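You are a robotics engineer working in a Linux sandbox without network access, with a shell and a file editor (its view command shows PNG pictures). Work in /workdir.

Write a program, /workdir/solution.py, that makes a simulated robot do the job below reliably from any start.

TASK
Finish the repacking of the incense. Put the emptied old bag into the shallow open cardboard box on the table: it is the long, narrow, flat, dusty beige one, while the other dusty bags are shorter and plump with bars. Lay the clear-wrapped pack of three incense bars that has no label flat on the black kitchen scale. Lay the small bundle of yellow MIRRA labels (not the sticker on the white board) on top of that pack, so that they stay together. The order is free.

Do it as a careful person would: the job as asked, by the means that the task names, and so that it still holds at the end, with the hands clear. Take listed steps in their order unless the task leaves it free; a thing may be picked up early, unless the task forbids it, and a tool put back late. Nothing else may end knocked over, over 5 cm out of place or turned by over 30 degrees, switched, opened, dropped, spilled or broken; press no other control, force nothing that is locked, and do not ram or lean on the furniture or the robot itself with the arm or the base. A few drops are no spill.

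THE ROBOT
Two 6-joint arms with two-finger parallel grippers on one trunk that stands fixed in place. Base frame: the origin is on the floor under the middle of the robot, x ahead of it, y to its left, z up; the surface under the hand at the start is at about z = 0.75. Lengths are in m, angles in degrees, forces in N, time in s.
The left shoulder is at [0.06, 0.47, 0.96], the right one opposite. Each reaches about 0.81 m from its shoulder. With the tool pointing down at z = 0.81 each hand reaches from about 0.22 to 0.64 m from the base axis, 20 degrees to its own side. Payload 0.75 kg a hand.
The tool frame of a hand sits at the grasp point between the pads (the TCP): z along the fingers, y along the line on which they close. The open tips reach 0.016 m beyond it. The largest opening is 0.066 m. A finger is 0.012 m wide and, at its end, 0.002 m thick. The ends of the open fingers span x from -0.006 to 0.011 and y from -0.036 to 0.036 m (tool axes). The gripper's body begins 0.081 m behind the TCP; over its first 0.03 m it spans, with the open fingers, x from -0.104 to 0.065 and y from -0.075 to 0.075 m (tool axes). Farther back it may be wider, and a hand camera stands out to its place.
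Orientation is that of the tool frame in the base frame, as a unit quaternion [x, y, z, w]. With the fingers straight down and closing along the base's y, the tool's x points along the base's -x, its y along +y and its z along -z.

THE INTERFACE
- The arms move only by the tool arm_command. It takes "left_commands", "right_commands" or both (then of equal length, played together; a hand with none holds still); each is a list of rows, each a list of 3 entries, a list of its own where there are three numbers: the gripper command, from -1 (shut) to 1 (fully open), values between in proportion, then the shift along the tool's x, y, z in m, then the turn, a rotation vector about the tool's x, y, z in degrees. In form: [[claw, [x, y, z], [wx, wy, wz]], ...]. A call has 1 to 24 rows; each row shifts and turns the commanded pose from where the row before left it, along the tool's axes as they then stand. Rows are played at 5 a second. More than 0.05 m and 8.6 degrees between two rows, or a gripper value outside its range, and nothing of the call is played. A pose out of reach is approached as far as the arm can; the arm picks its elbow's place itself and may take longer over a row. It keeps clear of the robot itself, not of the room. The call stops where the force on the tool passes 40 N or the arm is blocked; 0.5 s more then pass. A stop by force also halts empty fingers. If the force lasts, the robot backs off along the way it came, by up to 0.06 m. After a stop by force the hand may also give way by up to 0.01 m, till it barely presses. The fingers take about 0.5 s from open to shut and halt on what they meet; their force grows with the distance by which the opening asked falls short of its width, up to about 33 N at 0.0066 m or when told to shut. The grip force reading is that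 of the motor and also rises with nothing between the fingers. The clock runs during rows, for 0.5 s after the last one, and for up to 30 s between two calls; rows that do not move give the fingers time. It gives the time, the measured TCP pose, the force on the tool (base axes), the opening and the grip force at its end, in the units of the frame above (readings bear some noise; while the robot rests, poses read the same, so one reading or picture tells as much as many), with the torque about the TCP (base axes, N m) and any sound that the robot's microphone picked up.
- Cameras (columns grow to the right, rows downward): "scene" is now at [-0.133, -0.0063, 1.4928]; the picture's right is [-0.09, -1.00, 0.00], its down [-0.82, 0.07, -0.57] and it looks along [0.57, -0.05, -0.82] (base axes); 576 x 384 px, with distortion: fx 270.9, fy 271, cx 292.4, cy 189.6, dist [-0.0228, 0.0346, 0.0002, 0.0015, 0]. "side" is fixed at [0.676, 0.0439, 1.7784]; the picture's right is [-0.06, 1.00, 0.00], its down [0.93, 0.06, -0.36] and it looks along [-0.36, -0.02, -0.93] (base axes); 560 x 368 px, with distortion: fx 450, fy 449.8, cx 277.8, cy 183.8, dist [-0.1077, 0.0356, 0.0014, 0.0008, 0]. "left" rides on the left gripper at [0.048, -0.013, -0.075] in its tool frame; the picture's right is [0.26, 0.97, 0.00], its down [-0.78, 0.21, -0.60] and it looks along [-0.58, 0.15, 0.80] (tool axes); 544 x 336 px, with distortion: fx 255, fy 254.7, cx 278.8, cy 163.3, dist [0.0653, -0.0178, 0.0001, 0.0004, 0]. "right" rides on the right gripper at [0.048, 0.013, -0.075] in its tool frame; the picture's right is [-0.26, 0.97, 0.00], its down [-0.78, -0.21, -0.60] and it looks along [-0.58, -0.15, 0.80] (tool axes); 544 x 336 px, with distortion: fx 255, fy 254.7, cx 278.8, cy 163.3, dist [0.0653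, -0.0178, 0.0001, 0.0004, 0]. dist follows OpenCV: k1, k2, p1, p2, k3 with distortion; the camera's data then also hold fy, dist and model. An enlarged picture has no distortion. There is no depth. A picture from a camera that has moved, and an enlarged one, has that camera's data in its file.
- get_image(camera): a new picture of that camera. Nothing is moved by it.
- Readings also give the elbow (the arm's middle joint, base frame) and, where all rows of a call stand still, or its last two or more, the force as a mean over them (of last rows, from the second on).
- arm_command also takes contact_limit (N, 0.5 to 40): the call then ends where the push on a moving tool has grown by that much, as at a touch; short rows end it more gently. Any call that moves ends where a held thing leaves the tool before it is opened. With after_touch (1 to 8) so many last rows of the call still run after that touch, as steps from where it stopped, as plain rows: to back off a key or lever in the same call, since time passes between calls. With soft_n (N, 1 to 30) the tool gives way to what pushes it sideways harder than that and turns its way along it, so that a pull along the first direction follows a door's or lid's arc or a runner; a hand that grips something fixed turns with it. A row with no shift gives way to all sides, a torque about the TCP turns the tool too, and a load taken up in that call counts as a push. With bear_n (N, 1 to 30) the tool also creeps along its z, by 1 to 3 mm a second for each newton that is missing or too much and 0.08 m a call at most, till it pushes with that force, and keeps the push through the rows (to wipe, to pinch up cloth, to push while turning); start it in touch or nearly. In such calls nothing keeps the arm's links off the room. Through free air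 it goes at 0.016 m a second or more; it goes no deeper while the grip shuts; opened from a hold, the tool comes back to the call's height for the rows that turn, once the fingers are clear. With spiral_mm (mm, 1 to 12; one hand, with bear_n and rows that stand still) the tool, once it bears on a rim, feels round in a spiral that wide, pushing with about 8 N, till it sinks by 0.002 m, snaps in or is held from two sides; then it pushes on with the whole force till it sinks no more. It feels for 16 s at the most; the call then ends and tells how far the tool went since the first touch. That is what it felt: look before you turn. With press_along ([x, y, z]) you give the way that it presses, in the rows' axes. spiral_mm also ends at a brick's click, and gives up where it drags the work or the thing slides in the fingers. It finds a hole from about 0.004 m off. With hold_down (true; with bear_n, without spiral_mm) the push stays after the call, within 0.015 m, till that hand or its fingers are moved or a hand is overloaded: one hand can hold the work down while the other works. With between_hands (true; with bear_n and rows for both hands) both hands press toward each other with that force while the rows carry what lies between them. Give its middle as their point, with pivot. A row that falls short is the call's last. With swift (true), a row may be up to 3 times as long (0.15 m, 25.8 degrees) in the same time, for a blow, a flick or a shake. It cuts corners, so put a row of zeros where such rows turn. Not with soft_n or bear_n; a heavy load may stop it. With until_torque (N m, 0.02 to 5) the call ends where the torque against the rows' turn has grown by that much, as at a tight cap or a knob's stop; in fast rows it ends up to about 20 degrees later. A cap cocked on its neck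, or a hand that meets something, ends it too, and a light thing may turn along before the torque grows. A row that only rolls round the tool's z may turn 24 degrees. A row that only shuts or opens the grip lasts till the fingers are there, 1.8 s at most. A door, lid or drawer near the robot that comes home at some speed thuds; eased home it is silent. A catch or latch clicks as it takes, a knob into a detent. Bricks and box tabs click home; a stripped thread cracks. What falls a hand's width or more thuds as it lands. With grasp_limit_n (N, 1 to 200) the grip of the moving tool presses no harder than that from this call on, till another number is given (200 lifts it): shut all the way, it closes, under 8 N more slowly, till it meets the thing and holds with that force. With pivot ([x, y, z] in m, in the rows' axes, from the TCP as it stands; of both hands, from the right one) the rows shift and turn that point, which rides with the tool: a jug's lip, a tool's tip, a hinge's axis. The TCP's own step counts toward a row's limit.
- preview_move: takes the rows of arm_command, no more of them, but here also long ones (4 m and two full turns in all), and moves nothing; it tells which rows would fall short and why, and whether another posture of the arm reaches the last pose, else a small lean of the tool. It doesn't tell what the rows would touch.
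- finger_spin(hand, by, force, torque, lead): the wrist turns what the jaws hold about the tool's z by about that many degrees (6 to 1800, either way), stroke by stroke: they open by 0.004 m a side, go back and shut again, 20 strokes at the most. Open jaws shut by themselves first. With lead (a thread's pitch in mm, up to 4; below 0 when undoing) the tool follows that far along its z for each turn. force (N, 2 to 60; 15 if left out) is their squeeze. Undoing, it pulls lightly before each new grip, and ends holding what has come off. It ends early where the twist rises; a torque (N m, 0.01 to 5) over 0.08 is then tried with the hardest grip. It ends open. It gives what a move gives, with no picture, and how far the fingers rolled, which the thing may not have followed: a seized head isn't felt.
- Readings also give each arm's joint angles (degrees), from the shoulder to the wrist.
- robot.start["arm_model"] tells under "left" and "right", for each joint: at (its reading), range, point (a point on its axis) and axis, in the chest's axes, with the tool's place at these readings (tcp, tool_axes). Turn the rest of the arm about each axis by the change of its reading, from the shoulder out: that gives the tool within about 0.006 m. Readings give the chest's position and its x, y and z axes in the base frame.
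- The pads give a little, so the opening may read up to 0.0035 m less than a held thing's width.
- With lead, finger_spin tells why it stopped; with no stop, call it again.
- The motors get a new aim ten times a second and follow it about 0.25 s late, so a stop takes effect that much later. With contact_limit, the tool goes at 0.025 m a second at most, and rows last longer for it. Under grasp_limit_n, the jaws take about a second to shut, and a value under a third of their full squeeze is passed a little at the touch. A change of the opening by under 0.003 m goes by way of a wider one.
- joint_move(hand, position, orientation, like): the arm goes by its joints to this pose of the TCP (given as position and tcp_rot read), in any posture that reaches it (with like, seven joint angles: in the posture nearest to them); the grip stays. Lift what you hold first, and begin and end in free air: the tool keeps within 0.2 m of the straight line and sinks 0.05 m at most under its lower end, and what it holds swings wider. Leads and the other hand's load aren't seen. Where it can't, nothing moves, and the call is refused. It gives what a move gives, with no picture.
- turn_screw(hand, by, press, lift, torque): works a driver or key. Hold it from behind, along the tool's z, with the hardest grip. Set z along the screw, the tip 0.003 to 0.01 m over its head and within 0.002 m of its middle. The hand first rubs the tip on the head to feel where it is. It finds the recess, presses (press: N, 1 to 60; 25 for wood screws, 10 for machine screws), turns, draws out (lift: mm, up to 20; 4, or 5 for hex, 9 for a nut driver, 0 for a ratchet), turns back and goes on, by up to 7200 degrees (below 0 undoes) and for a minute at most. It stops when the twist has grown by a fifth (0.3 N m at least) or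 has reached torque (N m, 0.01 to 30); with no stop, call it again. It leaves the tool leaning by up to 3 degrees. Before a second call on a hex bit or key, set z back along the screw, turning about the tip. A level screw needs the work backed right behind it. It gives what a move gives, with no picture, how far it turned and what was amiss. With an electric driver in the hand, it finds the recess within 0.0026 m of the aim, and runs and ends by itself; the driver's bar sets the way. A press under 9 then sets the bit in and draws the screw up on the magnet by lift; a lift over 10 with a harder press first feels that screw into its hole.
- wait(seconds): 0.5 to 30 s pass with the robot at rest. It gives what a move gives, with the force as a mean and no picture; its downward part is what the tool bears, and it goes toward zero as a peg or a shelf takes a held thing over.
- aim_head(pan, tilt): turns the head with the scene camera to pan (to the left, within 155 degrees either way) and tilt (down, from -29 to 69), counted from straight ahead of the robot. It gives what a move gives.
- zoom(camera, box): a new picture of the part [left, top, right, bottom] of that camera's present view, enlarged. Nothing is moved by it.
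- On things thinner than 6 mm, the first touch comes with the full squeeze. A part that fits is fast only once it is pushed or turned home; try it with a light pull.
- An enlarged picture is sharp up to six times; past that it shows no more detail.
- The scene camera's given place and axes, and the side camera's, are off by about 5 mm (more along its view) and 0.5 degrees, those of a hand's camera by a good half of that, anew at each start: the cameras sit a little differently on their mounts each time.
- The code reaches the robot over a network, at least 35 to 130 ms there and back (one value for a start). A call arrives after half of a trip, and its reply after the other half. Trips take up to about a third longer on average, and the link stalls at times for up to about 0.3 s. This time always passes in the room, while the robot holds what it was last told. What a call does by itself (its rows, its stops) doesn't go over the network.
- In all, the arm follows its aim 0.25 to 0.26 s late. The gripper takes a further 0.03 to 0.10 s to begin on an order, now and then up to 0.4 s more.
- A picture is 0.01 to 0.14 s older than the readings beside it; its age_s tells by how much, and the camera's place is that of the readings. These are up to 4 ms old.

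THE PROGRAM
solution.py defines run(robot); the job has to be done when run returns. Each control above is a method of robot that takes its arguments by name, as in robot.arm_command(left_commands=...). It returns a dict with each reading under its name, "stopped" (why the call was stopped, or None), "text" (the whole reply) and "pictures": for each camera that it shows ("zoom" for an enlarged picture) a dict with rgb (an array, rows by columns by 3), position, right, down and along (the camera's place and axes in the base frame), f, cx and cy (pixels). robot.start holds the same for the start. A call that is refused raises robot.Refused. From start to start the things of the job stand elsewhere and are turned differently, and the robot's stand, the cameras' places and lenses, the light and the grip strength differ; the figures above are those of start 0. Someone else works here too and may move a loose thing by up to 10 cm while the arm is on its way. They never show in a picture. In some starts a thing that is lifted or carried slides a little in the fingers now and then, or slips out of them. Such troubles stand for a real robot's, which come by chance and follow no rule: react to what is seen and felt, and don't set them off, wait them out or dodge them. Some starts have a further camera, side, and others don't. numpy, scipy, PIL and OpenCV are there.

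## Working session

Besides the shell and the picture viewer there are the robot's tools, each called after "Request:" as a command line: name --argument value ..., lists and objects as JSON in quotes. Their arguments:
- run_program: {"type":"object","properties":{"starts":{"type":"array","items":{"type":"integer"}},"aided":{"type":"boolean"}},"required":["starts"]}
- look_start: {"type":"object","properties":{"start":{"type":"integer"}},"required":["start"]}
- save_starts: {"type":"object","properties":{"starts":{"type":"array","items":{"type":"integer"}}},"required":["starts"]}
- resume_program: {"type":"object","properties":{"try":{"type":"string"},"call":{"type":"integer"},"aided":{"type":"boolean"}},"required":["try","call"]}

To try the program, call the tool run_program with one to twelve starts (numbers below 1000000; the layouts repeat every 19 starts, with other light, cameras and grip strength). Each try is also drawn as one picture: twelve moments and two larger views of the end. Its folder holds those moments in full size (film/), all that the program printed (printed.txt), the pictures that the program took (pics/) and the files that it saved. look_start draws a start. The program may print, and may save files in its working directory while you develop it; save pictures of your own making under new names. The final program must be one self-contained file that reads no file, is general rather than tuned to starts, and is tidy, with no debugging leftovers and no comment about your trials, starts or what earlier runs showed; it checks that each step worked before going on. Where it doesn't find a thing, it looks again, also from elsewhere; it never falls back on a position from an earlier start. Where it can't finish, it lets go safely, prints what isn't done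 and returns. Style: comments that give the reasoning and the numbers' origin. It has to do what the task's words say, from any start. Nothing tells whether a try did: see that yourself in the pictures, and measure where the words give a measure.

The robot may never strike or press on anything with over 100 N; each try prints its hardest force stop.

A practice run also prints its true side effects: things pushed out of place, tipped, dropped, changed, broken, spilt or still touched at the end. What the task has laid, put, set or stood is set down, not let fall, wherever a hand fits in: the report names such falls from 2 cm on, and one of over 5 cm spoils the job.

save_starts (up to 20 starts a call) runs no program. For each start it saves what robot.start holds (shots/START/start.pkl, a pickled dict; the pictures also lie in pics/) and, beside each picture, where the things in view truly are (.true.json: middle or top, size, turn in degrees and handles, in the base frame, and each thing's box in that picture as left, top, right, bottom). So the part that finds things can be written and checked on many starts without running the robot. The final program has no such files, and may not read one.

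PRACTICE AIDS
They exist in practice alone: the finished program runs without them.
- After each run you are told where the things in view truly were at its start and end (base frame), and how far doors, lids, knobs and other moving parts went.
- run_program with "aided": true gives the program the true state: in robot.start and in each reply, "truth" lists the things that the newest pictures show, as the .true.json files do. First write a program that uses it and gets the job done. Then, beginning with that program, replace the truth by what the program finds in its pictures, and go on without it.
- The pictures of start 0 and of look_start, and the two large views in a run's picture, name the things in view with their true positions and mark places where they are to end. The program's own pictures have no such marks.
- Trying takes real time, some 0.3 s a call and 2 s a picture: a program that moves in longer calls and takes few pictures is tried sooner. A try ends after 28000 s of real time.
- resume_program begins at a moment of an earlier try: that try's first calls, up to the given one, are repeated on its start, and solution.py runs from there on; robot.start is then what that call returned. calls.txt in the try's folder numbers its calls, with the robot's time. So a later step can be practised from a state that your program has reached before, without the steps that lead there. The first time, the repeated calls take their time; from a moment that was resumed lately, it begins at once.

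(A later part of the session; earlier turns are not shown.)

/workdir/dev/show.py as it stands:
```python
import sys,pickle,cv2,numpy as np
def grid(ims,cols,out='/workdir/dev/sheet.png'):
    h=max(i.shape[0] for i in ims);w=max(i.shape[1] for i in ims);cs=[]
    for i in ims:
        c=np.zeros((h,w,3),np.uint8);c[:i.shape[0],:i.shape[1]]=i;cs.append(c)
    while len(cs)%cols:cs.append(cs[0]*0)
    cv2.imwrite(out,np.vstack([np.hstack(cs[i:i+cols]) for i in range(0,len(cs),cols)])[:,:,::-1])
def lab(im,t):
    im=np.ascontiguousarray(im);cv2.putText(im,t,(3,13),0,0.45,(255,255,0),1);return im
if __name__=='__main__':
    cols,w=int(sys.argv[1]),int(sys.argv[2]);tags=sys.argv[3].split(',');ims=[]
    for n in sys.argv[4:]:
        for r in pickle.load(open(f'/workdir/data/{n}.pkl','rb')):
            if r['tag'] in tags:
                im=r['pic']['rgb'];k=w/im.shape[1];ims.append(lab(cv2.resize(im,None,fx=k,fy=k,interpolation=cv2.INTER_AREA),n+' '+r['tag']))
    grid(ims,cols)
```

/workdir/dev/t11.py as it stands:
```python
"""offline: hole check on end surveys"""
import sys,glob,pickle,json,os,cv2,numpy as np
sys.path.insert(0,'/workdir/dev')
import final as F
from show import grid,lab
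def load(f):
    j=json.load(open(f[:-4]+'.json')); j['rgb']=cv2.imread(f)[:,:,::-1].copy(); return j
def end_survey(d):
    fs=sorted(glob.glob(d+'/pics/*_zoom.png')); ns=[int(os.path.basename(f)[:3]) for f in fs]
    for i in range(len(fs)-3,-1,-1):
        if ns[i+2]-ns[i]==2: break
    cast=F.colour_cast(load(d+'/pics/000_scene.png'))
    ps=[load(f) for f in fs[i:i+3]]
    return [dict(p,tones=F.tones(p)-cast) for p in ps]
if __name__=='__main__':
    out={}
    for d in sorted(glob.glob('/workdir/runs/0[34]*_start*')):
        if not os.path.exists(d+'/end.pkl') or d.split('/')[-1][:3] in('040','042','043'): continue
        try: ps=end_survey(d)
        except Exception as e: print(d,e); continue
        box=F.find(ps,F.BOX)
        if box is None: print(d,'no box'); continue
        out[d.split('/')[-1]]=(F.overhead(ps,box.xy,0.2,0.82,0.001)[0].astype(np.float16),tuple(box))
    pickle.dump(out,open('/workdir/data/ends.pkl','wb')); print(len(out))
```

Request:
run_program --starts '[327,328,329,330,331,332,333,334,335,336,337,338]'

```text
start 327: the program ran to its end; ended at 127 s after 91 calls; force stops 1, the hardest at 40 N; side effects: none; picture: runs/067_start327/film.png
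truly, at the start (base frame, m): empty dusty bag middle [0.504, 0.066, 0.756]; order box top [0.418, 0.226, 0.756], turned -89.0 degrees; unlabelled incense pack middle [0.351, -0.067, 0.756], turned 65.0 degrees; kitchen scale pan top [0.468, -0.3, 0.768], turned -90.0 degrees; bundle of mirra labels middle [0.513, -0.093, 0.755], turned 91.0 degrees; kitchen scale tare button middle [0.364, -0.355, 0.769], slid to -0.0 (shut 0.0, open 0.002); kitchen scale middle [0.45, -0.3, 0.759], turned -90.0 degrees; open order box middle [0.418, 0.226, 0.787], turned -89.0 degrees; packing tape roll middle [0.387, -0.471, 0.774], turned -90.0 degrees; label slip middle [0.479, 0.065, 0.751], its own corners [[0.455, 0.074, 0.751], [0.456, 0.053, 0.751], [0.504, 0.057, 0.751], [0.502, 0.077, 0.751]], 100% lying open
truly, at the end (base frame, m): empty dusty bag middle [0.33, 0.242, 0.786]; order box top [0.415, 0.228, 0.756], turned -88.0 degrees; unlabelled incense pack middle [0.459, -0.295, 0.774], turned 151.0 degrees; kitchen scale pan top [0.468, -0.3, 0.768], turned -90.0 degrees; bundle of mirra labels middle [0.448, -0.317, 0.785], turned 150.0 degrees; packing tape roll middle [0.387, -0.471, 0.774], turned -90.0 degrees; kitchen scale tare button middle [0.364, -0.355, 0.769], slid to -0.0 (shut 0.0, open 0.002); new cellophane bag middle [0.399, 0.427, 0.755]; sealed bundle of cellophane bags middle [0.404, 0.421, 0.752], its own corners [[0.294, 0.518, 0.753], [0.262, 0.456, 0.753], [0.514, 0.324, 0.752], [0.547, 0.386, 0.753]], 100% lying open; crumpled empty bag middle [0.398, 0.552, 0.762]; crumpled empty bag middle [0.459, 0.482, 0.757]; kitchen scale middle [0.45, -0.3, 0.759], turned -90.0 degrees; label slip middle [0.306, 0.197, 0.78], its own corners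 [[0.295, 0.193, 0.757], [0.31, 0.18, 0.761], [0.317, 0.201, 0.803], [0.301, 0.214, 0.8]], 54% lying open; open order box middle [0.415, 0.227, 0.787], turned -88.0 degrees; mobile phone middle [0.525, -0.565, 0.754], turned -82.0 degrees; pino incense bar middle [0.451, 0.223, 0.763], turned 46.0 degrees
truly, parts that move: kitchen scale tare button slides from 0 (shut) to 2 (open) mm: -0 at the start, -0 to -0 on the way, -0 at the end
Trouble in laying the pack on the scale: the pack slipped out of the fingers
Trouble in drawing the arms back: stopped in row 1 (right hand): the held thing left the tool; the commanded pose is now the measured one
All three steps are done.
Out of place: the full bag that clung to the empty one has been dragged along.

start 328: the program ran to its end; ended at 96 s after 76 calls; force stops 0; side effects: none; picture: runs/067_start328/film.png
truly, at the start (base frame, m): empty dusty bag middle [0.504, 0.066, 0.756]; order box top [0.418, 0.226, 0.756], turned -89.0 degrees; unlabelled incense pack middle [0.36, -0.135, 0.756], turned 94.0 degrees; kitchen scale pan top [0.468, -0.3, 0.768], turned -90.0 degrees; bundle of mirra labels middle [0.626, -0.117, 0.755], turned -89.0 degrees; label slip middle [0.479, 0.065, 0.751], its own corners [[0.455, 0.074, 0.751], [0.456, 0.053, 0.751], [0.504, 0.057, 0.751], [0.502, 0.077, 0.751]], 100% lying open; open order box middle [0.418, 0.226, 0.787], turned -89.0 degrees; kitchen scale tare button middle [0.364, -0.355, 0.769], slid to -0.0 (shut 0.0, open 0.002); kitchen scale middle [0.45, -0.3, 0.759], turned -90.0 degrees; packing tape roll middle [0.387, -0.471, 0.774], turned -90.0 degrees; pino incense bar middle [0.69, 0.055, 0.756], turned -82.0 degrees; pino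 incense bar middle [0.695, 0.039, 0.756], turned -82.0 degrees; dusty pino bag middle [0.705, 0.049, 0.757]; sealed bundle of cellophane bags middle [0.404, 0.421, 0.752], its own corners [[0.294, 0.518, 0.753], [0.262, 0.456, 0.753], [0.514, 0.324, 0.752], [0.547, 0.387, 0.753]], 100% lying open; new cellophane bag middle [0.399, 0.427, 0.755]
truly, at the end (base frame, m): empty dusty bag middle [0.35, 0.242, 0.778]; order box top [0.411, 0.229, 0.756], turned -89.0 degrees; unlabelled incense pack middle [0.473, -0.283, 0.774], turned 153.0 degrees; kitchen scale pan top [0.468, -0.3, 0.768], turned -90.0 degrees; bundle of mirra labels middle [0.469, -0.262, 0.785], turned -29.0 degrees; packing tape roll middle [0.387, -0.471, 0.774], turned -90.0 degrees; kitchen scale tare button middle [0.364, -0.355, 0.769], slid to -0.0 (shut 0.0, open 0.002); new cellophane bag middle [0.399, 0.427, 0.755]; sealed bundle of cellophane bags middle [0.404, 0.421, 0.752], its own corners [[0.294, 0.518, 0.753], [0.262, 0.456, 0.753], [0.514, 0.325, 0.752], [0.547, 0.386, 0.753]], 100% lying open; crumpled empty bag middle [0.398, 0.552, 0.762]; crumpled empty bag middle [0.459, 0.482, 0.757]; kitchen scale middle [0.45, -0.3, 0.759], turned -90.0 degrees; open order box middle [0.411, 0.228, 0.787], turned -89.0 degrees; mobile phone middle [0.525, -0.565, 0.754], turned -82.0 degrees; dusty pino bag middle [0.453, 0.22, 0.764]; pino incense bar middle [0.458, 0.225, 0.763], turned 43.0 degrees
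truly, parts that move: kitchen scale tare button slides from 0 (shut) to 2 (open) mm: -0 at the start, -0 to -0 on the way, -0 at the end
Trouble in laying the pack on the scale: someone has moved the pack
Trouble in laying the labels on the pack: stopped in row 14 (right hand): the held thing left the tool; the commanded pose is now the measured one
All three steps are done.
Out of place: the full bag that clung to the empty one has been dragged along.

start 329: the program ran to its end; ended at 91 s after 89 calls; force stops 0; side effects: bag pino bar1 was pushed out of place; bag pino bar2 was pushed out of place; bag pino was pushed out of place; bag pino slip was pushed out of place; picture: runs/067_start329/film.png
truly, at the start (base frame, m): empty dusty bag middle [0.504, 0.066, 0.756]; order box top [0.418, 0.226, 0.756], turned -89.0 degrees; unlabelled incense pack middle [0.384, -0.078, 0.756], turned 66.0 degrees; kitchen scale pan top [0.468, -0.3, 0.768], turned -90.0 degrees; bundle of mirra labels middle [0.561, -0.073, 0.755], turned -55.0 degrees; kitchen scale middle [0.45, -0.3, 0.759], turned -90.0 degrees; kitchen scale tare button middle [0.364, -0.355, 0.769], slid to -0.0 (shut 0.0, open 0.002); open order box middle [0.418, 0.226, 0.787], turned -89.0 degrees; label slip middle [0.479, 0.065, 0.751], its own corners [[0.455, 0.074, 0.751], [0.456, 0.053, 0.751], [0.504, 0.057, 0.751], [0.502, 0.077, 0.751]], 100% lying open; packing tape roll middle [0.387, -0.471, 0.774], turned -90.0 degrees; wide copal incense bar middle [0.743, -0.224, 0.756], turned -83.0 degrees
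truly, at the end (base frame, m): empty dusty bag middle [0.349, 0.302, 0.817]; order box top [0.325, 0.257, 0.757], turned -77.0 degrees; unlabelled incense pack middle [0.472, -0.293, 0.774], turned 150.0 degrees; kitchen scale pan top [0.468, -0.3, 0.768], turned -90.0 degrees; bundle of mirra labels middle [0.466, -0.302, 0.785], turned -31.0 degrees; packing tape roll middle [0.387, -0.471, 0.774], turned -90.0 degrees; kitchen scale tare button middle [0.364, -0.355, 0.769], slid to -0.0 (shut 0.0, open 0.002); new cellophane bag middle [0.4, 0.437, 0.755]; sealed bundle of cellophane bags middle [0.404, 0.421, 0.752], its own corners [[0.294, 0.518, 0.753], [0.262, 0.456, 0.753], [0.514, 0.324, 0.753], [0.547, 0.386, 0.753]], 100% lying open; crumpled empty bag middle [0.398, 0.552, 0.762]; label slip middle [0.256, 0.288, 0.77], its own corners [[0.231, 0.286, 0.764], [0.242, 0.269, 0.759], [0.281, 0.29, 0.777], [0.27, 0.307, 0.782]], 100% lying open; crumpled empty bag middle [0.458, 0.483, 0.756]; open order box middle [0.325, 0.256, 0.788], turned -77.0 degrees; kitchen scale middle [0.45, -0.3, 0.759], turned -90.0 degrees; dusty pino bag middle [0.501, 0.293, 0.79]; pino incense bar middle [0.507, 0.298, 0.789], turned 173.0 degrees
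truly, parts that move: kitchen scale tare button slides from 0 (shut) to 2 (open) mm: -0 at the start, -0 to -0 on the way, -0 at the end
Trouble in putting the empty bag into the box: it lies across the rim, where a new pinch would drag the box along
Trouble in putting the empty bag into the box: it lies across the rim, where a new pinch would drag the box along
Trouble in putting the empty bag into the box: it lies across the rim, where a new pinch would drag the box along
Trouble in putting the empty bag into the box: it lies across the rim, where a new pinch would drag the box along
Trouble in putting the empty bag into the box: it lies across the rim, where a new pinch would drag the box along
Not done: putting the empty bag into the box.
Out of place: the full bag that clung to the empty one has been dragged along.

start 330: the program ran to its end; ended at 111 s after 97 calls; force stops 1, the hardest at 40 N; side effects: bag pino bar2 was pushed out of place; bag pino bar1 was pushed out of place; bag pino was pushed out of place; bag pino slip was pushed out of place; picture: runs/067_start330/film.png
truly, at the start (base frame, m): empty dusty bag middle [0.504, 0.066, 0.756]; order box top [0.418, 0.226, 0.756], turned -89.0 degrees; unlabelled incense pack middle [0.403, -0.077, 0.756], turned -54.0 degrees; kitchen scale pan top [0.468, -0.3, 0.768], turned -90.0 degrees; bundle of mirra labels middle [0.545, -0.071, 0.755], turned 111.0 degrees; open order box middle [0.418, 0.226, 0.787], turned -89.0 degrees; label slip middle [0.479, 0.065, 0.751], its own corners [[0.455, 0.074, 0.751], [0.456, 0.053, 0.751], [0.504, 0.057, 0.751], [0.502, 0.077, 0.751]], 100% lying open; kitchen scale tare button middle [0.364, -0.355, 0.769], slid to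 -0.0 (shut 0.0, open 0.002); kitchen scale middle [0.45, -0.3, 0.759], turned -90.0 degrees; sealed bundle of cellophane bags middle [0.404, 0.421, 0.752], its own corners [[0.294, 0.518, 0.753], [0.262, 0.456, 0.753], [0.514, 0.324, 0.752], [0.547, 0.387, 0.753]], 100% lying open; new cellophane bag middle [0.399, 0.427, 0.755]
truly, at the end (base frame, m): empty dusty bag middle [0.345, 0.294, 0.819]; order box top [0.32, 0.261, 0.757], turned -80.0 degrees; unlabelled incense pack middle [0.458, -0.291, 0.774], turned -30.0 degrees; kitchen scale pan top [0.467, -0.3, 0.768], turned -90.0 degrees; bundle of mirra labels middle [0.449, -0.297, 0.785], turned 149.0 degrees; packing tape roll middle [0.387, -0.471, 0.774], turned -90.0 degrees; kitchen scale tare button middle [0.363, -0.355, 0.769], slid to -0.0 (shut 0.0, open 0.002); new cellophane bag middle [0.399, 0.437, 0.755]; sealed bundle of cellophane bags middle [0.404, 0.421, 0.752], its own corners [[0.294, 0.518, 0.753], [0.262, 0.456, 0.753], [0.514, 0.325, 0.753], [0.547, 0.387, 0.753]], 100% lying open; crumpled empty bag middle [0.398, 0.552, 0.762]; crumpled empty bag middle [0.458, 0.483, 0.756]; open order box middle [0.321, 0.26, 0.788], turned -80.0 degrees; label slip middle [0.258, 0.258, 0.767], its own corners [[0.234, 0.258, 0.758], [0.243, 0.239, 0.757], [0.283, 0.258, 0.777], [0.273, 0.277, 0.778]], 100% lying open; dusty pino bag middle [0.501, 0.303, 0.794]; pino incense bar middle [0.506, 0.31, 0.794], turned 166.0 degrees; kitchen scale middle [0.449, -0.3, 0.759], turned -90.0 degrees
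truly, parts that move: kitchen scale tare button slides from 0 (shut) to 2 (open) mm: -0 at the start, -0 to -0 on the way, -0 at the end
Trouble in putting the empty bag into the box: it lies across the rim, where a new pinch would drag the box along
Trouble in putting the empty bag into the box: it lies across the rim, where a new pinch would drag the box along
Trouble in putting the empty bag into the box: it lies across the rim, where a new pinch would drag the box along
Trouble in putting the empty bag into the box: it lies across the rim, where a new pinch would drag the box along
Trouble in putting the empty bag into the box: it lies across the rim, where a new pinch would drag the box along
Not done: putting the empty bag into the box.
Out of place: the full bag that clung to the empty one has been dragged along.

start 331: the program ran to its end; ended at 134 s after 95 calls; force stops 3, the hardest at 40 N; side effects: none; picture: runs/067_start331/film.png
truly, at the start (base frame, m): empty dusty bag middle [0.504, 0.117, 0.756]; order box top [0.418, 0.276, 0.756], turned -89.0 degrees; unlabelled incense pack middle [0.417, -0.047, 0.756], turned 97.0 degrees; kitchen scale pan top [0.468, -0.25, 0.768], turned -90.0 degrees; bundle of mirra labels middle [0.46, 0.035, 0.755], turned -143.0 degrees; kitchen scale tare button middle [0.364, -0.305, 0.769], slid to -0.0 (shut 0.0, open 0.002); kitchen scale middle [0.45, -0.25, 0.759], turned -90.0 degrees; packing tape roll middle [0.387, -0.421, 0.774], turned -90.0 degrees; open order box middle [0.418, 0.276, 0.787], turned -89.0 degrees; label slip middle [0.479, 0.115, 0.751], its own corners [[0.455, 0.124, 0.751], [0.456, 0.103, 0.751], [0.504, 0.107, 0.751], [0.502, 0.128, 0.751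]], 100% lying open
truly, at the end (base frame, m): empty dusty bag middle [0.351, 0.294, 0.779]; order box top [0.416, 0.278, 0.756], turned -88.0 degrees; unlabelled incense pack middle [0.466, -0.242, 0.774], turned 152.0 degrees; kitchen scale pan top [0.468, -0.25, 0.768], turned -90.0 degrees; bundle of mirra labels middle [0.461, -0.251, 0.785], turned -119.0 degrees; packing tape roll middle [0.387, -0.421, 0.774], turned -90.0 degrees; new cellophane bag middle [0.399, 0.477, 0.755]; sealed bundle of cellophane bags middle [0.404, 0.471, 0.752], its own corners [[0.294, 0.568, 0.753], [0.261, 0.506, 0.753], [0.514, 0.375, 0.752], [0.547, 0.437, 0.753]], 100% lying open; kitchen scale tare button middle [0.364, -0.305, 0.769], slid to -0.0 (shut 0.0, open 0.002); crumpled empty bag middle [0.398, 0.603, 0.762]; crumpled empty bag middle [0.459, 0.532, 0.757]; open order box middle [0.416, 0.277, 0.787], turned -88.0 degrees; dusty pino bag middle [0.449, 0.268, 0.775]; label slip middle [0.375, 0.24, 0.766], its own corners [[0.384, 0.216, 0.758], [0.394, 0.223, 0.775], [0.367, 0.263, 0.775], [0.357, 0.256, 0.758]], 77% lying open; pino incense bar middle [0.454, 0.272, 0.773], turned 41.0 degrees; new cellophane bag middle [0.438, -0.625, 0.75]
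truly, parts that move: kitchen scale tare button slides from 0 (shut) to 2 (open) mm: -0 at the start, -0 to -0 on the way, -0 at the end
Trouble in putting the empty bag into the box: stopped in row 1 (left hand): the force on the tool passed its limit at 40 N (the readings are from after the stop); the commanded pose is now the measured one
All three steps are done.
Out of place: the full bag that clung to the empty one has been dragged along.

start 332: the program ran to its end; ended at 93 s after 92 calls; force stops 0; side effects: bag pino bar2 was pushed out of place; bag pino bar1 was pushed out of place; bag pino was pushed out of place; bag pino slip was pushed out of place; picture: runs/067_start332/film.png
truly, at the start (base frame, m): empty dusty bag middle [0.504, 0.067, 0.756]; order box top [0.418, 0.226, 0.756], turned -89.0 degrees; unlabelled incense pack middle [0.375, -0.096, 0.756], turned -2.0 degrees; kitchen scale pan top [0.468, -0.3, 0.768], turned -90.0 degrees; bundle of mirra labels middle [0.622, -0.085, 0.755], turned -9.0 degrees; tape strip middle [0.25, 0.086, 0.75], turned -96.0 degrees; kitchen scale middle [0.45, -0.3, 0.759], turned -90.0 degrees; kitchen scale tare button middle [0.364, -0.355, 0.769], slid to -0.0 (shut 0.0, open 0.002); open order box middle [0.418, 0.226, 0.787], turned -89.0 degrees; label slip middle [0.479, 0.065, 0.751], its own corners [[0.455, 0.074, 0.751], [0.456, 0.053, 0.751], [0.504, 0.057, 0.751], [0.502, 0.078, 0.751]], 100% lying open; packing tape roll middle [0.387, -0.471, 0.774], turned -90.0 degrees
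truly, at the end (base frame, m): empty dusty bag middle [0.364, 0.254, 0.809]; order box top [0.326, 0.256, 0.757], turned -76.0 degrees; unlabelled incense pack middle [0.478, -0.3, 0.774], turned -31.0 degrees; kitchen scale pan top [0.468, -0.3, 0.768], turned -90.0 degrees; bundle of mirra labels middle [0.469, -0.309, 0.785], turned -31.0 degrees; packing tape roll middle [0.387, -0.471, 0.774], turned -90.0 degrees; kitchen scale tare button middle [0.364, -0.355, 0.769], slid to -0.0 (shut 0.0, open 0.002); new cellophane bag middle [0.399, 0.438, 0.755]; sealed bundle of cellophane bags middle [0.404, 0.421, 0.752], its own corners [[0.294, 0.518, 0.753], [0.261, 0.456, 0.753], [0.514, 0.325, 0.753], [0.547, 0.387, 0.753]], 100% lying open; crumpled empty bag middle [0.398, 0.553, 0.762]; crumpled empty bag middle [0.458, 0.484, 0.756]; open order box middle [0.326, 0.256, 0.788], turned -76.0 degrees; label slip middle [0.337, 0.225, 0.778], its own corners [[0.329, 0.203, 0.766], [0.341, 0.199, 0.782], [0.345, 0.247, 0.791], [0.333, 0.251, 0.774]], 74% lying open; dusty pino bag middle [0.495, 0.277, 0.799]; kitchen scale middle [0.45, -0.3, 0.759], turned -90.0 degrees; pino incense bar middle [0.506, 0.28, 0.798], turned 95.0 degrees
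truly, parts that move: kitchen scale tare button slides from 0 (shut) to 2 (open) mm: -0 at the start, -0 to -0 on the way, -0 at the end
Trouble in putting the empty bag into the box: it lies across the rim, where a new pinch would drag the box along
Trouble in putting the empty bag into the box: it lies across the rim, where a new pinch would drag the box along
Trouble in putting the empty bag into the box: it lies across the rim, where a new pinch would drag the box along
Trouble in putting the empty bag into the box: it lies across the rim, where a new pinch would drag the box along
Trouble in putting the empty bag into the box: it lies across the rim, where a new pinch would drag the box along
Not done: putting the empty bag into the box.
Out of place: the full bag that clung to the empty one has been dragged along.

start 333: the program ran to its end; ended at 108 s after 102 calls; force stops 0; side effects: bag pino bar1 was pushed out of place; bag pino bar2 was pushed out of place; bag pino was pushed out of place; bag pino slip was pushed out of place; order box is still touched; picture: runs/067_start333/film.png
truly, at the start (base frame, m): empty dusty bag middle [0.504, 0.067, 0.756]; order box top [0.418, 0.226, 0.756], turned -89.0 degrees; unlabelled incense pack middle [0.394, -0.082, 0.756], turned -29.0 degrees; kitchen scale pan top [0.468, -0.3, 0.768], turned -90.0 degrees; bundle of mirra labels middle [0.544, -0.059, 0.755], turned -165.0 degrees; tape strip middle [0.25, 0.086, 0.75], turned -96.0 degrees; kitchen scale tare button middle [0.364, -0.355, 0.769], slid to -0.0 (shut 0.0, open 0.002); kitchen scale middle [0.45, -0.3, 0.759], turned -90.0 degrees; open order box middle [0.418, 0.226, 0.787], turned -89.0 degrees; label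 slip middle [0.479, 0.065, 0.751], its own corners [[0.455, 0.074, 0.751], [0.456, 0.053, 0.751], [0.504, 0.057, 0.751], [0.502, 0.078, 0.751]], 100% lying open; packing tape roll middle [0.387, -0.471, 0.774], turned -90.0 degrees
truly, at the end (base frame, m): empty dusty bag middle [0.341, 0.267, 0.819]; order box top [0.324, 0.259, 0.757], turned -78.0 degrees; unlabelled incense pack middle [0.467, -0.289, 0.774], turned -29.0 degrees; kitchen scale pan top [0.468, -0.3, 0.768], turned -90.0 degrees; bundle of mirra labels middle [0.462, -0.303, 0.785], turned -117.0 degrees; packing tape roll middle [0.387, -0.471, 0.774], turned -90.0 degrees; kitchen scale tare button middle [0.364, -0.355, 0.769], slid to -0.0 (shut 0.0, open 0.002); new cellophane bag middle [0.382, 0.444, 0.755]; sealed bundle of cellophane bags middle [0.404, 0.421, 0.752], its own corners [[0.294, 0.518, 0.753], [0.261, 0.456, 0.753], [0.514, 0.325, 0.753], [0.547, 0.387, 0.753]], 100% lying open; crumpled empty bag middle [0.398, 0.553, 0.762]; crumpled empty bag middle [0.449, 0.483, 0.756]; open order box middle [0.324, 0.259, 0.788], turned -78.0 degrees; label slip middle [0.253, 0.252, 0.774], its own corners [[0.227, 0.254, 0.773], [0.237, 0.268, 0.761], [0.279, 0.25, 0.776], [0.269, 0.237, 0.789]], 88% lying open; dusty pino bag middle [0.491, 0.298, 0.801]; pino incense bar middle [0.503, 0.302, 0.798], turned -177.0 degrees; kitchen scale middle [0.45, -0.3, 0.759], turned -90.0 degrees
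truly, parts that move: kitchen scale tare button slides from 0 (shut) to 2 (open) mm: -0 at the start, -0 to -0 on the way, -0 at the end
Trouble in laying the pack on the scale: the fingers closed to 0.0001, which is not the thing's width
Trouble in putting the empty bag into the box: it lies across the rim, where a new pinch would drag the box along
Trouble in putting the empty bag into the box: it lies across the rim, where a new pinch would drag the box along
Trouble in putting the empty bag into the box: it lies across the rim, where a new pinch would drag the box along
Trouble in putting the empty bag into the box: it lies across the rim, where a new pinch would drag the box along
Trouble in putting the empty bag into the box: it lies across the rim, where a new pinch would drag the box along
Not done: putting the empty bag into the box.
Out of place: the full bag that clung to the empty one has been dragged along.

start 334: the program ran to its end; ended at 101 s after 76 calls; force stops 1, the hardest at 40 N; side effects: none; picture: runs/067_start334/film.png
truly, at the start (base frame, m): empty dusty bag middle [0.504, 0.067, 0.756]; order box top [0.418, 0.226, 0.756], turned -89.0 degrees; unlabelled incense pack middle [0.404, -0.146, 0.756], turned 92.0 degrees; kitchen scale pan top [0.468, -0.3, 0.768], turned -90.0 degrees; bundle of mirra labels middle [0.457, -0.076, 0.755], turned 95.0 degrees; label slip middle [0.479, 0.065, 0.751], its own corners [[0.455, 0.074, 0.751], [0.456, 0.053, 0.751], [0.504, 0.057, 0.751], [0.502, 0.078, 0.751]], 100% lying open; open order box middle [0.418, 0.226, 0.787], turned -89.0 degrees; kitchen scale tare button middle [0.364, -0.355, 0.769], slid to -0.0 (shut 0.0, open 0.002); kitchen scale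 middle [0.45, -0.3, 0.759], turned -90.0 degrees; pino incense bar middle [0.69, 0.055, 0.756], turned -82.0 degrees; pino incense bar middle [0.695, 0.04, 0.756], turned -82.0 degrees; dusty pino bag middle [0.705, 0.049, 0.757]; sealed bundle of cellophane bags middle [0.404, 0.421, 0.752], its own corners [[0.294, 0.518, 0.753], [0.261, 0.456, 0.753], [0.514, 0.325, 0.752], [0.547, 0.387, 0.753]], 100% lying open; new cellophane bag middle [0.399, 0.427, 0.755]
truly, at the end (base frame, m): empty dusty bag middle [0.343, 0.257, 0.778]; order box top [0.414, 0.232, 0.756], turned -87.0 degrees; unlabelled incense pack middle [0.452, -0.287, 0.774], turned 152.0 degrees; kitchen scale pan top [0.467, -0.3, 0.768], turned -90.0 degrees; bundle of mirra labels middle [0.451, -0.285, 0.785], turned 153.0 degrees; packing tape roll middle [0.387, -0.471, 0.774], turned -90.0 degrees; kitchen scale tare button middle [0.364, -0.355, 0.769], slid to -0.0 (shut 0.0, open 0.002); new cellophane bag middle [0.398, 0.43, 0.755]; sealed bundle of cellophane bags middle [0.404, 0.421, 0.752], its own corners [[0.294, 0.518, 0.753], [0.261, 0.456, 0.753], [0.514, 0.325, 0.752], [0.546, 0.387, 0.753]], 100% lying open; crumpled empty bag middle [0.398, 0.553, 0.762]; crumpled empty bag middle [0.459, 0.482, 0.756]; kitchen scale middle [0.449, -0.3, 0.759], turned -90.0 degrees; open order box middle [0.414, 0.232, 0.787], turned -87.0 degrees; label slip middle [0.372, 0.218, 0.766], its own corners [[0.397, 0.216, 0.757], [0.394, 0.207, 0.775], [0.348, 0.219, 0.775], [0.35, 0.229, 0.757]], 65% lying open; mobile phone middle [0.525, -0.565, 0.754], turned -82.0 degrees; pino incense bar middle [0.455, 0.231, 0.763], turned 49.0 degrees
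truly, parts that move: kitchen scale tare button slides from 0 (shut) to 2 (open) mm: -0 at the start, -0 to -0 on the way, -0 at the end
All three steps are done.
Out of place: the full bag that clung to the empty one has been dragged along.

start 335: the program ran to its end; ended at 163 s after 112 calls; force stops 2, the hardest at 40 N; side effects: none; picture: runs/067_start335/film.png
truly, at the start (base frame, m): empty dusty bag middle [0.554, 0.217, 0.756]; order box top [0.468, 0.376, 0.756], turned -89.0 degrees; unlabelled incense pack middle [0.379, 0.015, 0.756], turned 69.0 degrees; kitchen scale pan top [0.518, -0.15, 0.768], turned -90.0 degrees; bundle of mirra labels middle [0.617, 0.122, 0.755], turned -101.0 degrees; kitchen scale tare button middle [0.414, -0.205, 0.769], slid to -0.0 (shut 0.0, open 0.002); kitchen scale middle [0.5, -0.15, 0.759], turned -90.0 degrees; open order box middle [0.468, 0.376, 0.787], turned -89.0 degrees; packing tape roll middle [0.437, -0.321, 0.774], turned -90.0 degrees; label slip middle [0.529, 0.215, 0.751], its own corners [[0.505, 0.224, 0.751], [0.506, 0.203, 0.751], [0.554, 0.207, 0.751], [0.552, 0.228, 0.751]], 100% lying open
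truly, at the end (base frame, m): empty dusty bag middle [0.413, 0.412, 0.777]; order box top [0.463, 0.383, 0.756], turned -86.0 degrees; unlabelled incense pack middle [0.521, -0.129, 0.774], turned 150.0 degrees; kitchen scale pan top [0.518, -0.15, 0.768], turned -90.0 degrees; bundle of mirra labels middle [0.516, -0.132, 0.785], turned -30.0 degrees; open order box middle [0.463, 0.383, 0.787], turned -86.0 degrees; packing tape roll middle [0.437, -0.321, 0.774], turned -90.0 degrees; label slip middle [0.46, 0.369, 0.767], its own corners [[0.477, 0.352, 0.758], [0.483, 0.361, 0.776], [0.442, 0.386, 0.776], [0.436, 0.377, 0.758]], 66% lying open; dusty pino bag middle [0.494, 0.399, 0.774]; pino incense bar middle [0.509, 0.388, 0.775], turned 45.0 degrees; new cellophane bag middle [0.488, -0.525, 0.75]; new cellophane bag middle [0.448, 0.581, 0.755]; sealed bundle of cellophane bags middle [0.454, 0.571, 0.752], its own corners [[0.344, 0.668, 0.753], [0.311, 0.606, 0.753], [0.564, 0.475, 0.752], [0.596, 0.537, 0.753]], 100% lying open; pino incense bar middle [0.539, 0.34, 0.796], turned -46.0 degrees; new cellophane bag middle [0.488, -0.605, 0.75]; kitchen scale tare button middle [0.414, -0.205, 0.769], slid to -0.0 (shut 0.0, open 0.002)
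truly, parts that move: kitchen scale tare button slides from 0 (shut) to 2 (open) mm: -0 at the start, -0 to -0 on the way, -0 at the end
Trouble in laying the labels on the pack: stopped in row 9 (left hand): the held thing left the tool; the commanded pose is now the measured one
All three steps are done.
Out of place: the full bag that clung to the empty one has been dragged along.

start 336: the program ran to its end; ended at 161 s after 119 calls; force stops 12, the hardest at 40 N; side effects: none; picture: runs/067_start336/film.png
truly, at the start (base frame, m): empty dusty bag middle [0.504, 0.067, 0.756]; order box top [0.418, 0.226, 0.756], turned -89.0 degrees; unlabelled incense pack middle [0.361, -0.134, 0.756], turned -84.0 degrees; kitchen scale pan top [0.468, -0.3, 0.768], turned -90.0 degrees; bundle of mirra labels middle [0.59, -0.117, 0.755], turned -73.0 degrees; kitchen scale tare button middle [0.364, -0.355, 0.769], slid to -0.0 (shut 0.0, open 0.002); kitchen scale middle [0.45, -0.3, 0.759], turned -90.0 degrees; open order box middle [0.418, 0.226, 0.787], turned -89.0 degrees; label slip middle [0.479, 0.065, 0.751], its own corners [[0.455, 0.074, 0.751], [0.456, 0.053, 0.751], [0.504, 0.057, 0.751], [0.502, 0.078, 0.751]], 100% lying open; packing tape roll middle [0.387, -0.471, 0.774], turned -90.0 degrees
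truly, at the end (base frame, m): empty dusty bag middle [0.505, 0.067, 0.758]; order box top [0.41, 0.236, 0.757], turned -85.0 degrees; unlabelled incense pack middle [0.454, -0.285, 0.774], turned -26.0 degrees; kitchen scale pan top [0.468, -0.3, 0.768], turned -90.0 degrees; bundle of mirra labels middle [0.448, -0.295, 0.785], turned -25.0 degrees; label slip middle [0.474, 0.059, 0.752], its own corners [[0.45, 0.07, 0.751], [0.45, 0.049, 0.753], [0.498, 0.049, 0.754], [0.498, 0.07, 0.752]], 100% lying open; pino incense bar middle [0.686, 0.056, 0.756], turned -82.0 degrees; pino incense bar middle [0.69, 0.041, 0.756], turned -83.0 degrees; dusty pino bag middle [0.701, 0.05, 0.757]; open order box middle [0.41, 0.235, 0.788], turned -85.0 degrees; pino label slip middle [0.739, 0.055, 0.763], its own corners [[0.713, 0.068, 0.762], [0.718, 0.034, 0.763], [0.765, 0.041, 0.763], [0.76, 0.075, 0.762]], 100% lying open; canela incense bar middle [0.79, 0.123, 0.756], turned -79.0 degrees; rosa incense bar middle [0.787, 0.014, 0.756], turned -84.0 degrees; canela incense bar middle [0.795, 0.11, 0.756], turned -79.0 degrees; rosa incense bar middle [0.791, 0.0, 0.756], turned -84.0 degrees; dusty canela bag middle [0.805, 0.119, 0.757]
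truly, parts that move: kitchen scale tare button slides from 0 (shut) to 2 (open) mm: -0 at the start, -0 to -0 on the way, -0 at the end
Trouble in laying the pack on the scale: the fingers closed to 0.0000, which is not the thing's width
Trouble in putting the empty bag into the box: stopped in row 5 (left hand): the force on the tool passed its limit at 40 N (the readings are from after the stop); the commanded pose is now the measured one
Trouble in drawing the arms back: stopped in row 1 (left hand): the force on the tool passed its limit at 40 N (the readings are from after the stop); the commanded pose is now the measured one
Trouble in putting the empty bag into the box: what the fingers hold is too thick for an empty bag
Trouble in drawing the arms back: stopped in row 4 (left hand): the force on the tool passed its limit at 40 N (the readings are from after the stop); the commanded pose is now the measured one
Trouble in drawing the arms back: stopped in row 3 (left hand): the force on the tool passed its limit at 40 N (the readings are from after the stop); the commanded pose is now the measured one
Trouble in putting the empty bag into the box: stopped in row 3 (left hand): the force on the tool passed its limit at 40 N (the readings are from after the stop); the commanded pose is now the measured one
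Trouble in drawing the arms back: stopped in row 3 (left hand): the force on the tool passed its limit at 40 N (the readings are from after the stop); the commanded pose is now the measured one
Trouble in drawing the arms back: stopped in row 3 (left hand): the force on the tool passed its limit at 40 N (the readings are from after the stop); the commanded pose is now the measured one
Trouble in drawing the arms back: stopped in row 3 (left hand): the force on the tool passed its limit at 40 N (the readings are from after the stop); the commanded pose is now the measured one
Trouble in drawing the arms back: stopped in row 18 (left hand): the force on the tool passed its limit at 40 N (the readings are from after the stop); the commanded pose is now the measured one
Trouble in drawing the arms back: stopped in row 3 (left hand): the force on the tool passed its limit at 40 N (the readings are from after the stop); the commanded pose is now the measured one
Not done: putting the empty bag into the box.

start 337: the program ran to its end; ended at 97 s after 92 calls; force stops 0; side effects: none; picture: runs/067_start337/film.png
truly, at the start (base frame, m): empty dusty bag middle [0.504, 0.066, 0.756]; order box top [0.418, 0.226, 0.756], turned -89.0 degrees; unlabelled incense pack middle [0.45, -0.063, 0.756], turned 171.0 degrees; kitchen scale pan top [0.468, -0.3, 0.768], turned -90.0 degrees; bundle of mirra labels middle [0.584, -0.116, 0.755], turned 140.0 degrees; open order box middle [0.418, 0.226, 0.787], turned -89.0 degrees; label slip middle [0.479, 0.065, 0.751], its own corners [[0.455, 0.074, 0.751], [0.456, 0.053, 0.751], [0.504, 0.057, 0.751], [0.502, 0.077, 0.751]], 100% lying open; sealed bundle of cellophane bags middle [0.404,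 0.421, 0.752], its own corners [[0.294, 0.518, 0.753], [0.262, 0.456, 0.753], [0.514, 0.324, 0.752], [0.547, 0.387, 0.753]], 100% lying open; new cellophane bag middle [0.399, 0.427, 0.755]; kitchen scale tare button middle [0.364, -0.355, 0.769], slid to -0.0 (shut 0.0, open 0.002); kitchen scale middle [0.45, -0.3, 0.759], turned -90.0 degrees; crumpled empty bag middle [0.459, 0.482, 0.757]
truly, at the end (base frame, m): empty dusty bag middle [0.326, 0.273, 0.8]; order box top [0.382, 0.243, 0.757], turned -85.0 degrees; unlabelled incense pack middle [0.473, -0.295, 0.774], turned 152.0 degrees; kitchen scale pan top [0.468, -0.3, 0.768], turned -90.0 degrees; bundle of mirra labels middle [0.467, -0.302, 0.785], turned 151.0 degrees; packing tape roll middle [0.387, -0.471, 0.774], turned -90.0 degrees; kitchen scale tare button middle [0.364, -0.355, 0.769], slid to -0.0 (shut 0.0, open 0.002); new cellophane bag middle [0.399, 0.434, 0.755]; label slip middle [0.272, 0.308, 0.774], its own corners [[0.264, 0.329, 0.786], [0.255, 0.327, 0.768], [0.279, 0.286, 0.761], [0.289, 0.288, 0.78]], 63% lying open; sealed bundle of cellophane bags middle [0.404, 0.421, 0.752], its own corners [[0.294, 0.518, 0.753], [0.262, 0.456, 0.753], [0.514, 0.325, 0.752], [0.547, 0.387, 0.753]], 100% lying open; crumpled empty bag middle [0.398, 0.552, 0.762]; crumpled empty bag middle [0.459, 0.482, 0.756]; pino incense bar middle [0.49, 0.256, 0.831], turned 69.0 degrees; dusty pino bag middle [0.486, 0.248, 0.828]; open order box middle [0.382, 0.242, 0.788], turned -85.0 degrees; kitchen scale middle [0.45, -0.3, 0.759], turned -90.0 degrees
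truly, parts that move: kitchen scale tare button slides from 0 (shut) to 2 (open) mm: -0 at the start, -0 to -0 on the way, -0 at the end
Trouble in putting the empty bag into the box: it lies across the rim, where a new pinch would drag the box along
Trouble in putting the empty bag into the box: it lies across the rim, where a new pinch would drag the box along
Trouble in putting the empty bag into the box: it lies across the rim, where a new pinch would drag the box along
Trouble in putting the empty bag into the box: it lies across the rim, where a new pinch would drag the box along
Trouble in putting the empty bag into the box: it lies across the rim, where a new pinch would drag the box along
Not done: putting the empty bag into the box.
Out of place: the full bag that clung to the empty one has been dragged along.

start 338: the program ran to its end; ended at 128 s after 105 calls; force stops 0; side effects: none; picture: runs/067_start338/film.png
truly, at the start (base frame, m): empty dusty bag middle [0.554, 0.117, 0.756]; order box top [0.456, 0.272, 0.756], turned -92.0 degrees; unlabelled incense pack middle [0.454, -0.057, 0.756], turned -38.0 degrees; kitchen scale pan top [0.518, -0.25, 0.768], turned -90.0 degrees; bundle of mirra labels middle [0.638, -0.105, 0.755], turned -2.0 degrees; tape strip middle [0.3, 0.136, 0.75], turned -96.0 degrees; tape strip middle [0.3, 0.085, 0.75], turned -90.0 degrees; open order box middle [0.456, 0.272, 0.787], turned -92.0 degrees; label slip middle [0.529, 0.115, 0.751], its own corners [[0.505, 0.124, 0.751], [0.506, 0.103, 0.751], [0.554, 0.107, 0.751], [0.552, 0.128, 0.751]], 100% lying open; kitchen scale tare button middle [0.414, -0.305, 0.769], slid to -0.0 (shut 0.0, open 0.002); kitchen scale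 middle [0.5, -0.25, 0.759], turned -90.0 degrees
truly, at the end (base frame, m): empty dusty bag middle [0.369, 0.345, 0.79]; order box top [0.447, 0.284, 0.756], turned -90.0 degrees; unlabelled incense pack middle [0.526, -0.249, 0.774], turned -33.0 degrees; kitchen scale pan top [0.518, -0.25, 0.768], turned -90.0 degrees; bundle of mirra labels middle [0.523, -0.244, 0.785], turned 57.0 degrees; label slip middle [0.353, 0.361, 0.772], its own corners [[0.377, 0.365, 0.764], [0.372, 0.344, 0.765], [0.328, 0.357, 0.781], [0.334, 0.377, 0.78]], 100% lying open; packing tape roll middle [0.437, -0.421, 0.774], turned -90.0 degrees; new cellophane bag middle [0.449, 0.478, 0.755]; sealed bundle of cellophane bags middle [0.454, 0.471, 0.752], its own corners [[0.344, 0.568, 0.753], [0.311, 0.506, 0.753], [0.564, 0.375, 0.752], [0.597, 0.437, 0.753]], 100% lying open; kitchen scale tare button middle [0.414, -0.305, 0.769], slid to -0.0 (shut 0.0, open 0.002); crumpled empty bag middle [0.448, 0.603, 0.762]; open order box middle [0.447, 0.283, 0.787], turned -90.0 degrees; crumpled empty bag middle [0.509, 0.532, 0.757]; dusty pino bag middle [0.488, 0.274, 0.775]; pino incense bar middle [0.493, 0.277, 0.773], turned 37.0 degrees; new cellophane bag middle [0.488, -0.625, 0.75]
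truly, parts that move: kitchen scale tare button slides from 0 (shut) to 2 (open) mm: -0 at the start, -0 to -0 on the way, -0 at the end
Trouble in laying the pack on the scale: the fingers closed to 0.0000, which is not the thing's width
All three steps are done.
Out of place: the full bag that clung to the empty one has been dragged along.
```

```bash
cd /workdir/dev; cp final.py final_lever.py; cp final_v8.py final.py; cp final.py ../solution.py; ls ../runs/067_start329 ../runs/067_start329/pics | head -80; tail -45 ../runs/067_start329/calls.txt | cut -c1-200; cat sv.py
```

```text
../runs/067_start329:
calls.txt
film
film.png
pics
printed.txt
solution.py

../runs/067_start329/pics:
000_left.json
000_left.png
000_right.json
000_right.png
000_scene.json
000_scene.png
000_side.json
000_side.png
002_scene.json
002_scene.png
004_zoom.json
004_zoom.png
005_zoom.json
005_zoom.png
006_zoom.json
006_zoom.png
009_right.json
009_right.png
011_right.json
011_right.png
024_zoom.json
024_zoom.png
025_zoom.json
025_zoom.png
026_zoom.json
026_zoom.png
028_right.json
028_right.png
031_right.json
031_right.png
033_right.json
033_right.png
046_zoom.json
046_zoom.png
047_zoom.json
047_zoom.png
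048_zoom.json
048_zoom.png
051_left.json
051_left.png
053_left.json
053_left.png
065_scene.json
065_scene.png
067_scene.json
067_scene.png
069_scene.json
069_scene.png
079_zoom.json
079_zoom.png
080_zoom.json
080_zoom.png
081_zoom.json
081_zoom.png
083_zoom.json
083_zoom.png
084_zoom.json
084_zoom.png
085_zoom.json
085_zoom.png
088_zoom.json
088_zoom.png
089_zoom.json
089_zoom.png
090_zoom.json
090_zoom.png
092_zoom.json
092_zoom.png
093_zoom.json
093_zoom.png
094_zoom.json
45 51.4 s get_image
46 52.9 s arm_command
47 53.7 s arm_command
48 55.8 s arm_command
49 57.6 s arm_command
50 59.0 s arm_command
51 60.6 s arm_command
52 61.7 s arm_command
53 63.3 s arm_command
54 65.7 s arm_command
55 65.7 s get_image
56 67.3 s arm_command
57 67.4 s get_image
58 68.4 s arm_command
59 68.4 s get_image
60 69.4 s arm_command
61 70.6 s arm_command
62 71.7 s arm_command
63 73.5 s arm_command
64 76.1 s arm_command
65 78.9 s arm_command
66 80.6 s arm_command
67 80.7 s zoom
68 80.7 s zoom
69 80.8 s zoom
70 82.6 s arm_command
71 82.6 s zoom
72 82.8 s zoom
73 82.8 s zoom
74 84.9 s arm_command
75 84.9 s zoom
76 85.0 s zoom
77 85.1 s zoom
78 86.8 s arm_command
79 86.9 s zoom
80 87.0 s zoom
81 87.0 s zoom
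82 88.7 s arm_command
83 88.8 s zoom
84 88.8 s zoom
85 88.9 s zoom
86 90.7 s arm_command
87 90.8 s zoom
88 90.8 s zoom
89 90.9 s zoom
"""sv.py x y reach level cols run_start[:all] ... : overhead views of surveys (last one, or all)"""
import sys,glob,os,cv2,numpy as np
sys.path.insert(0,'/workdir/dev')
import final as F
from t11 import load
from show import grid,lab
x,y,reach,level=map(float,sys.argv[1:5]);cols=int(sys.argv[5]);ims=[]
for a in sys.argv[6:]:
  for d in sorted(glob.glob('/workdir/runs/'+a.split(':')[0])):
    fs=sorted(glob.glob(d+'/pics/*_zoom.png')); ns=[int(os.path.basename(f)[:3]) for f in fs]
    idx=[i for i in range(len(fs)-2) if ns[i+2]-ns[i]==2]
    cast=F.colour_cast(load(d+'/pics/000_scene.png'))
    for i in (idx if ':' in a else idx[-1:]):
        ps=[load(f) for f in fs[i:i+3]]; ps=[dict(p,tones=np.log(p['rgb']+np.float32(15))-cast) for p in ps]
        col=F.overhead(ps,[x,y],reach,level,reach/(800/cols))[0].transpose(1,2,0)
        im=np.clip(np.exp(col)*1.3-15,0,255).astype(np.uint8).transpose(1,0,2)[::-1,::-1]
        ims.append(lab(im,d.split('/')[-1].replace('start','')+f' {ns[i]}'))
grid(ims,cols)
```

```bash
cd /workdir/dev; python sv.py 0.45 0.22 0.27 0.757 4 '067_start*'
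```

```text
(no output)
```

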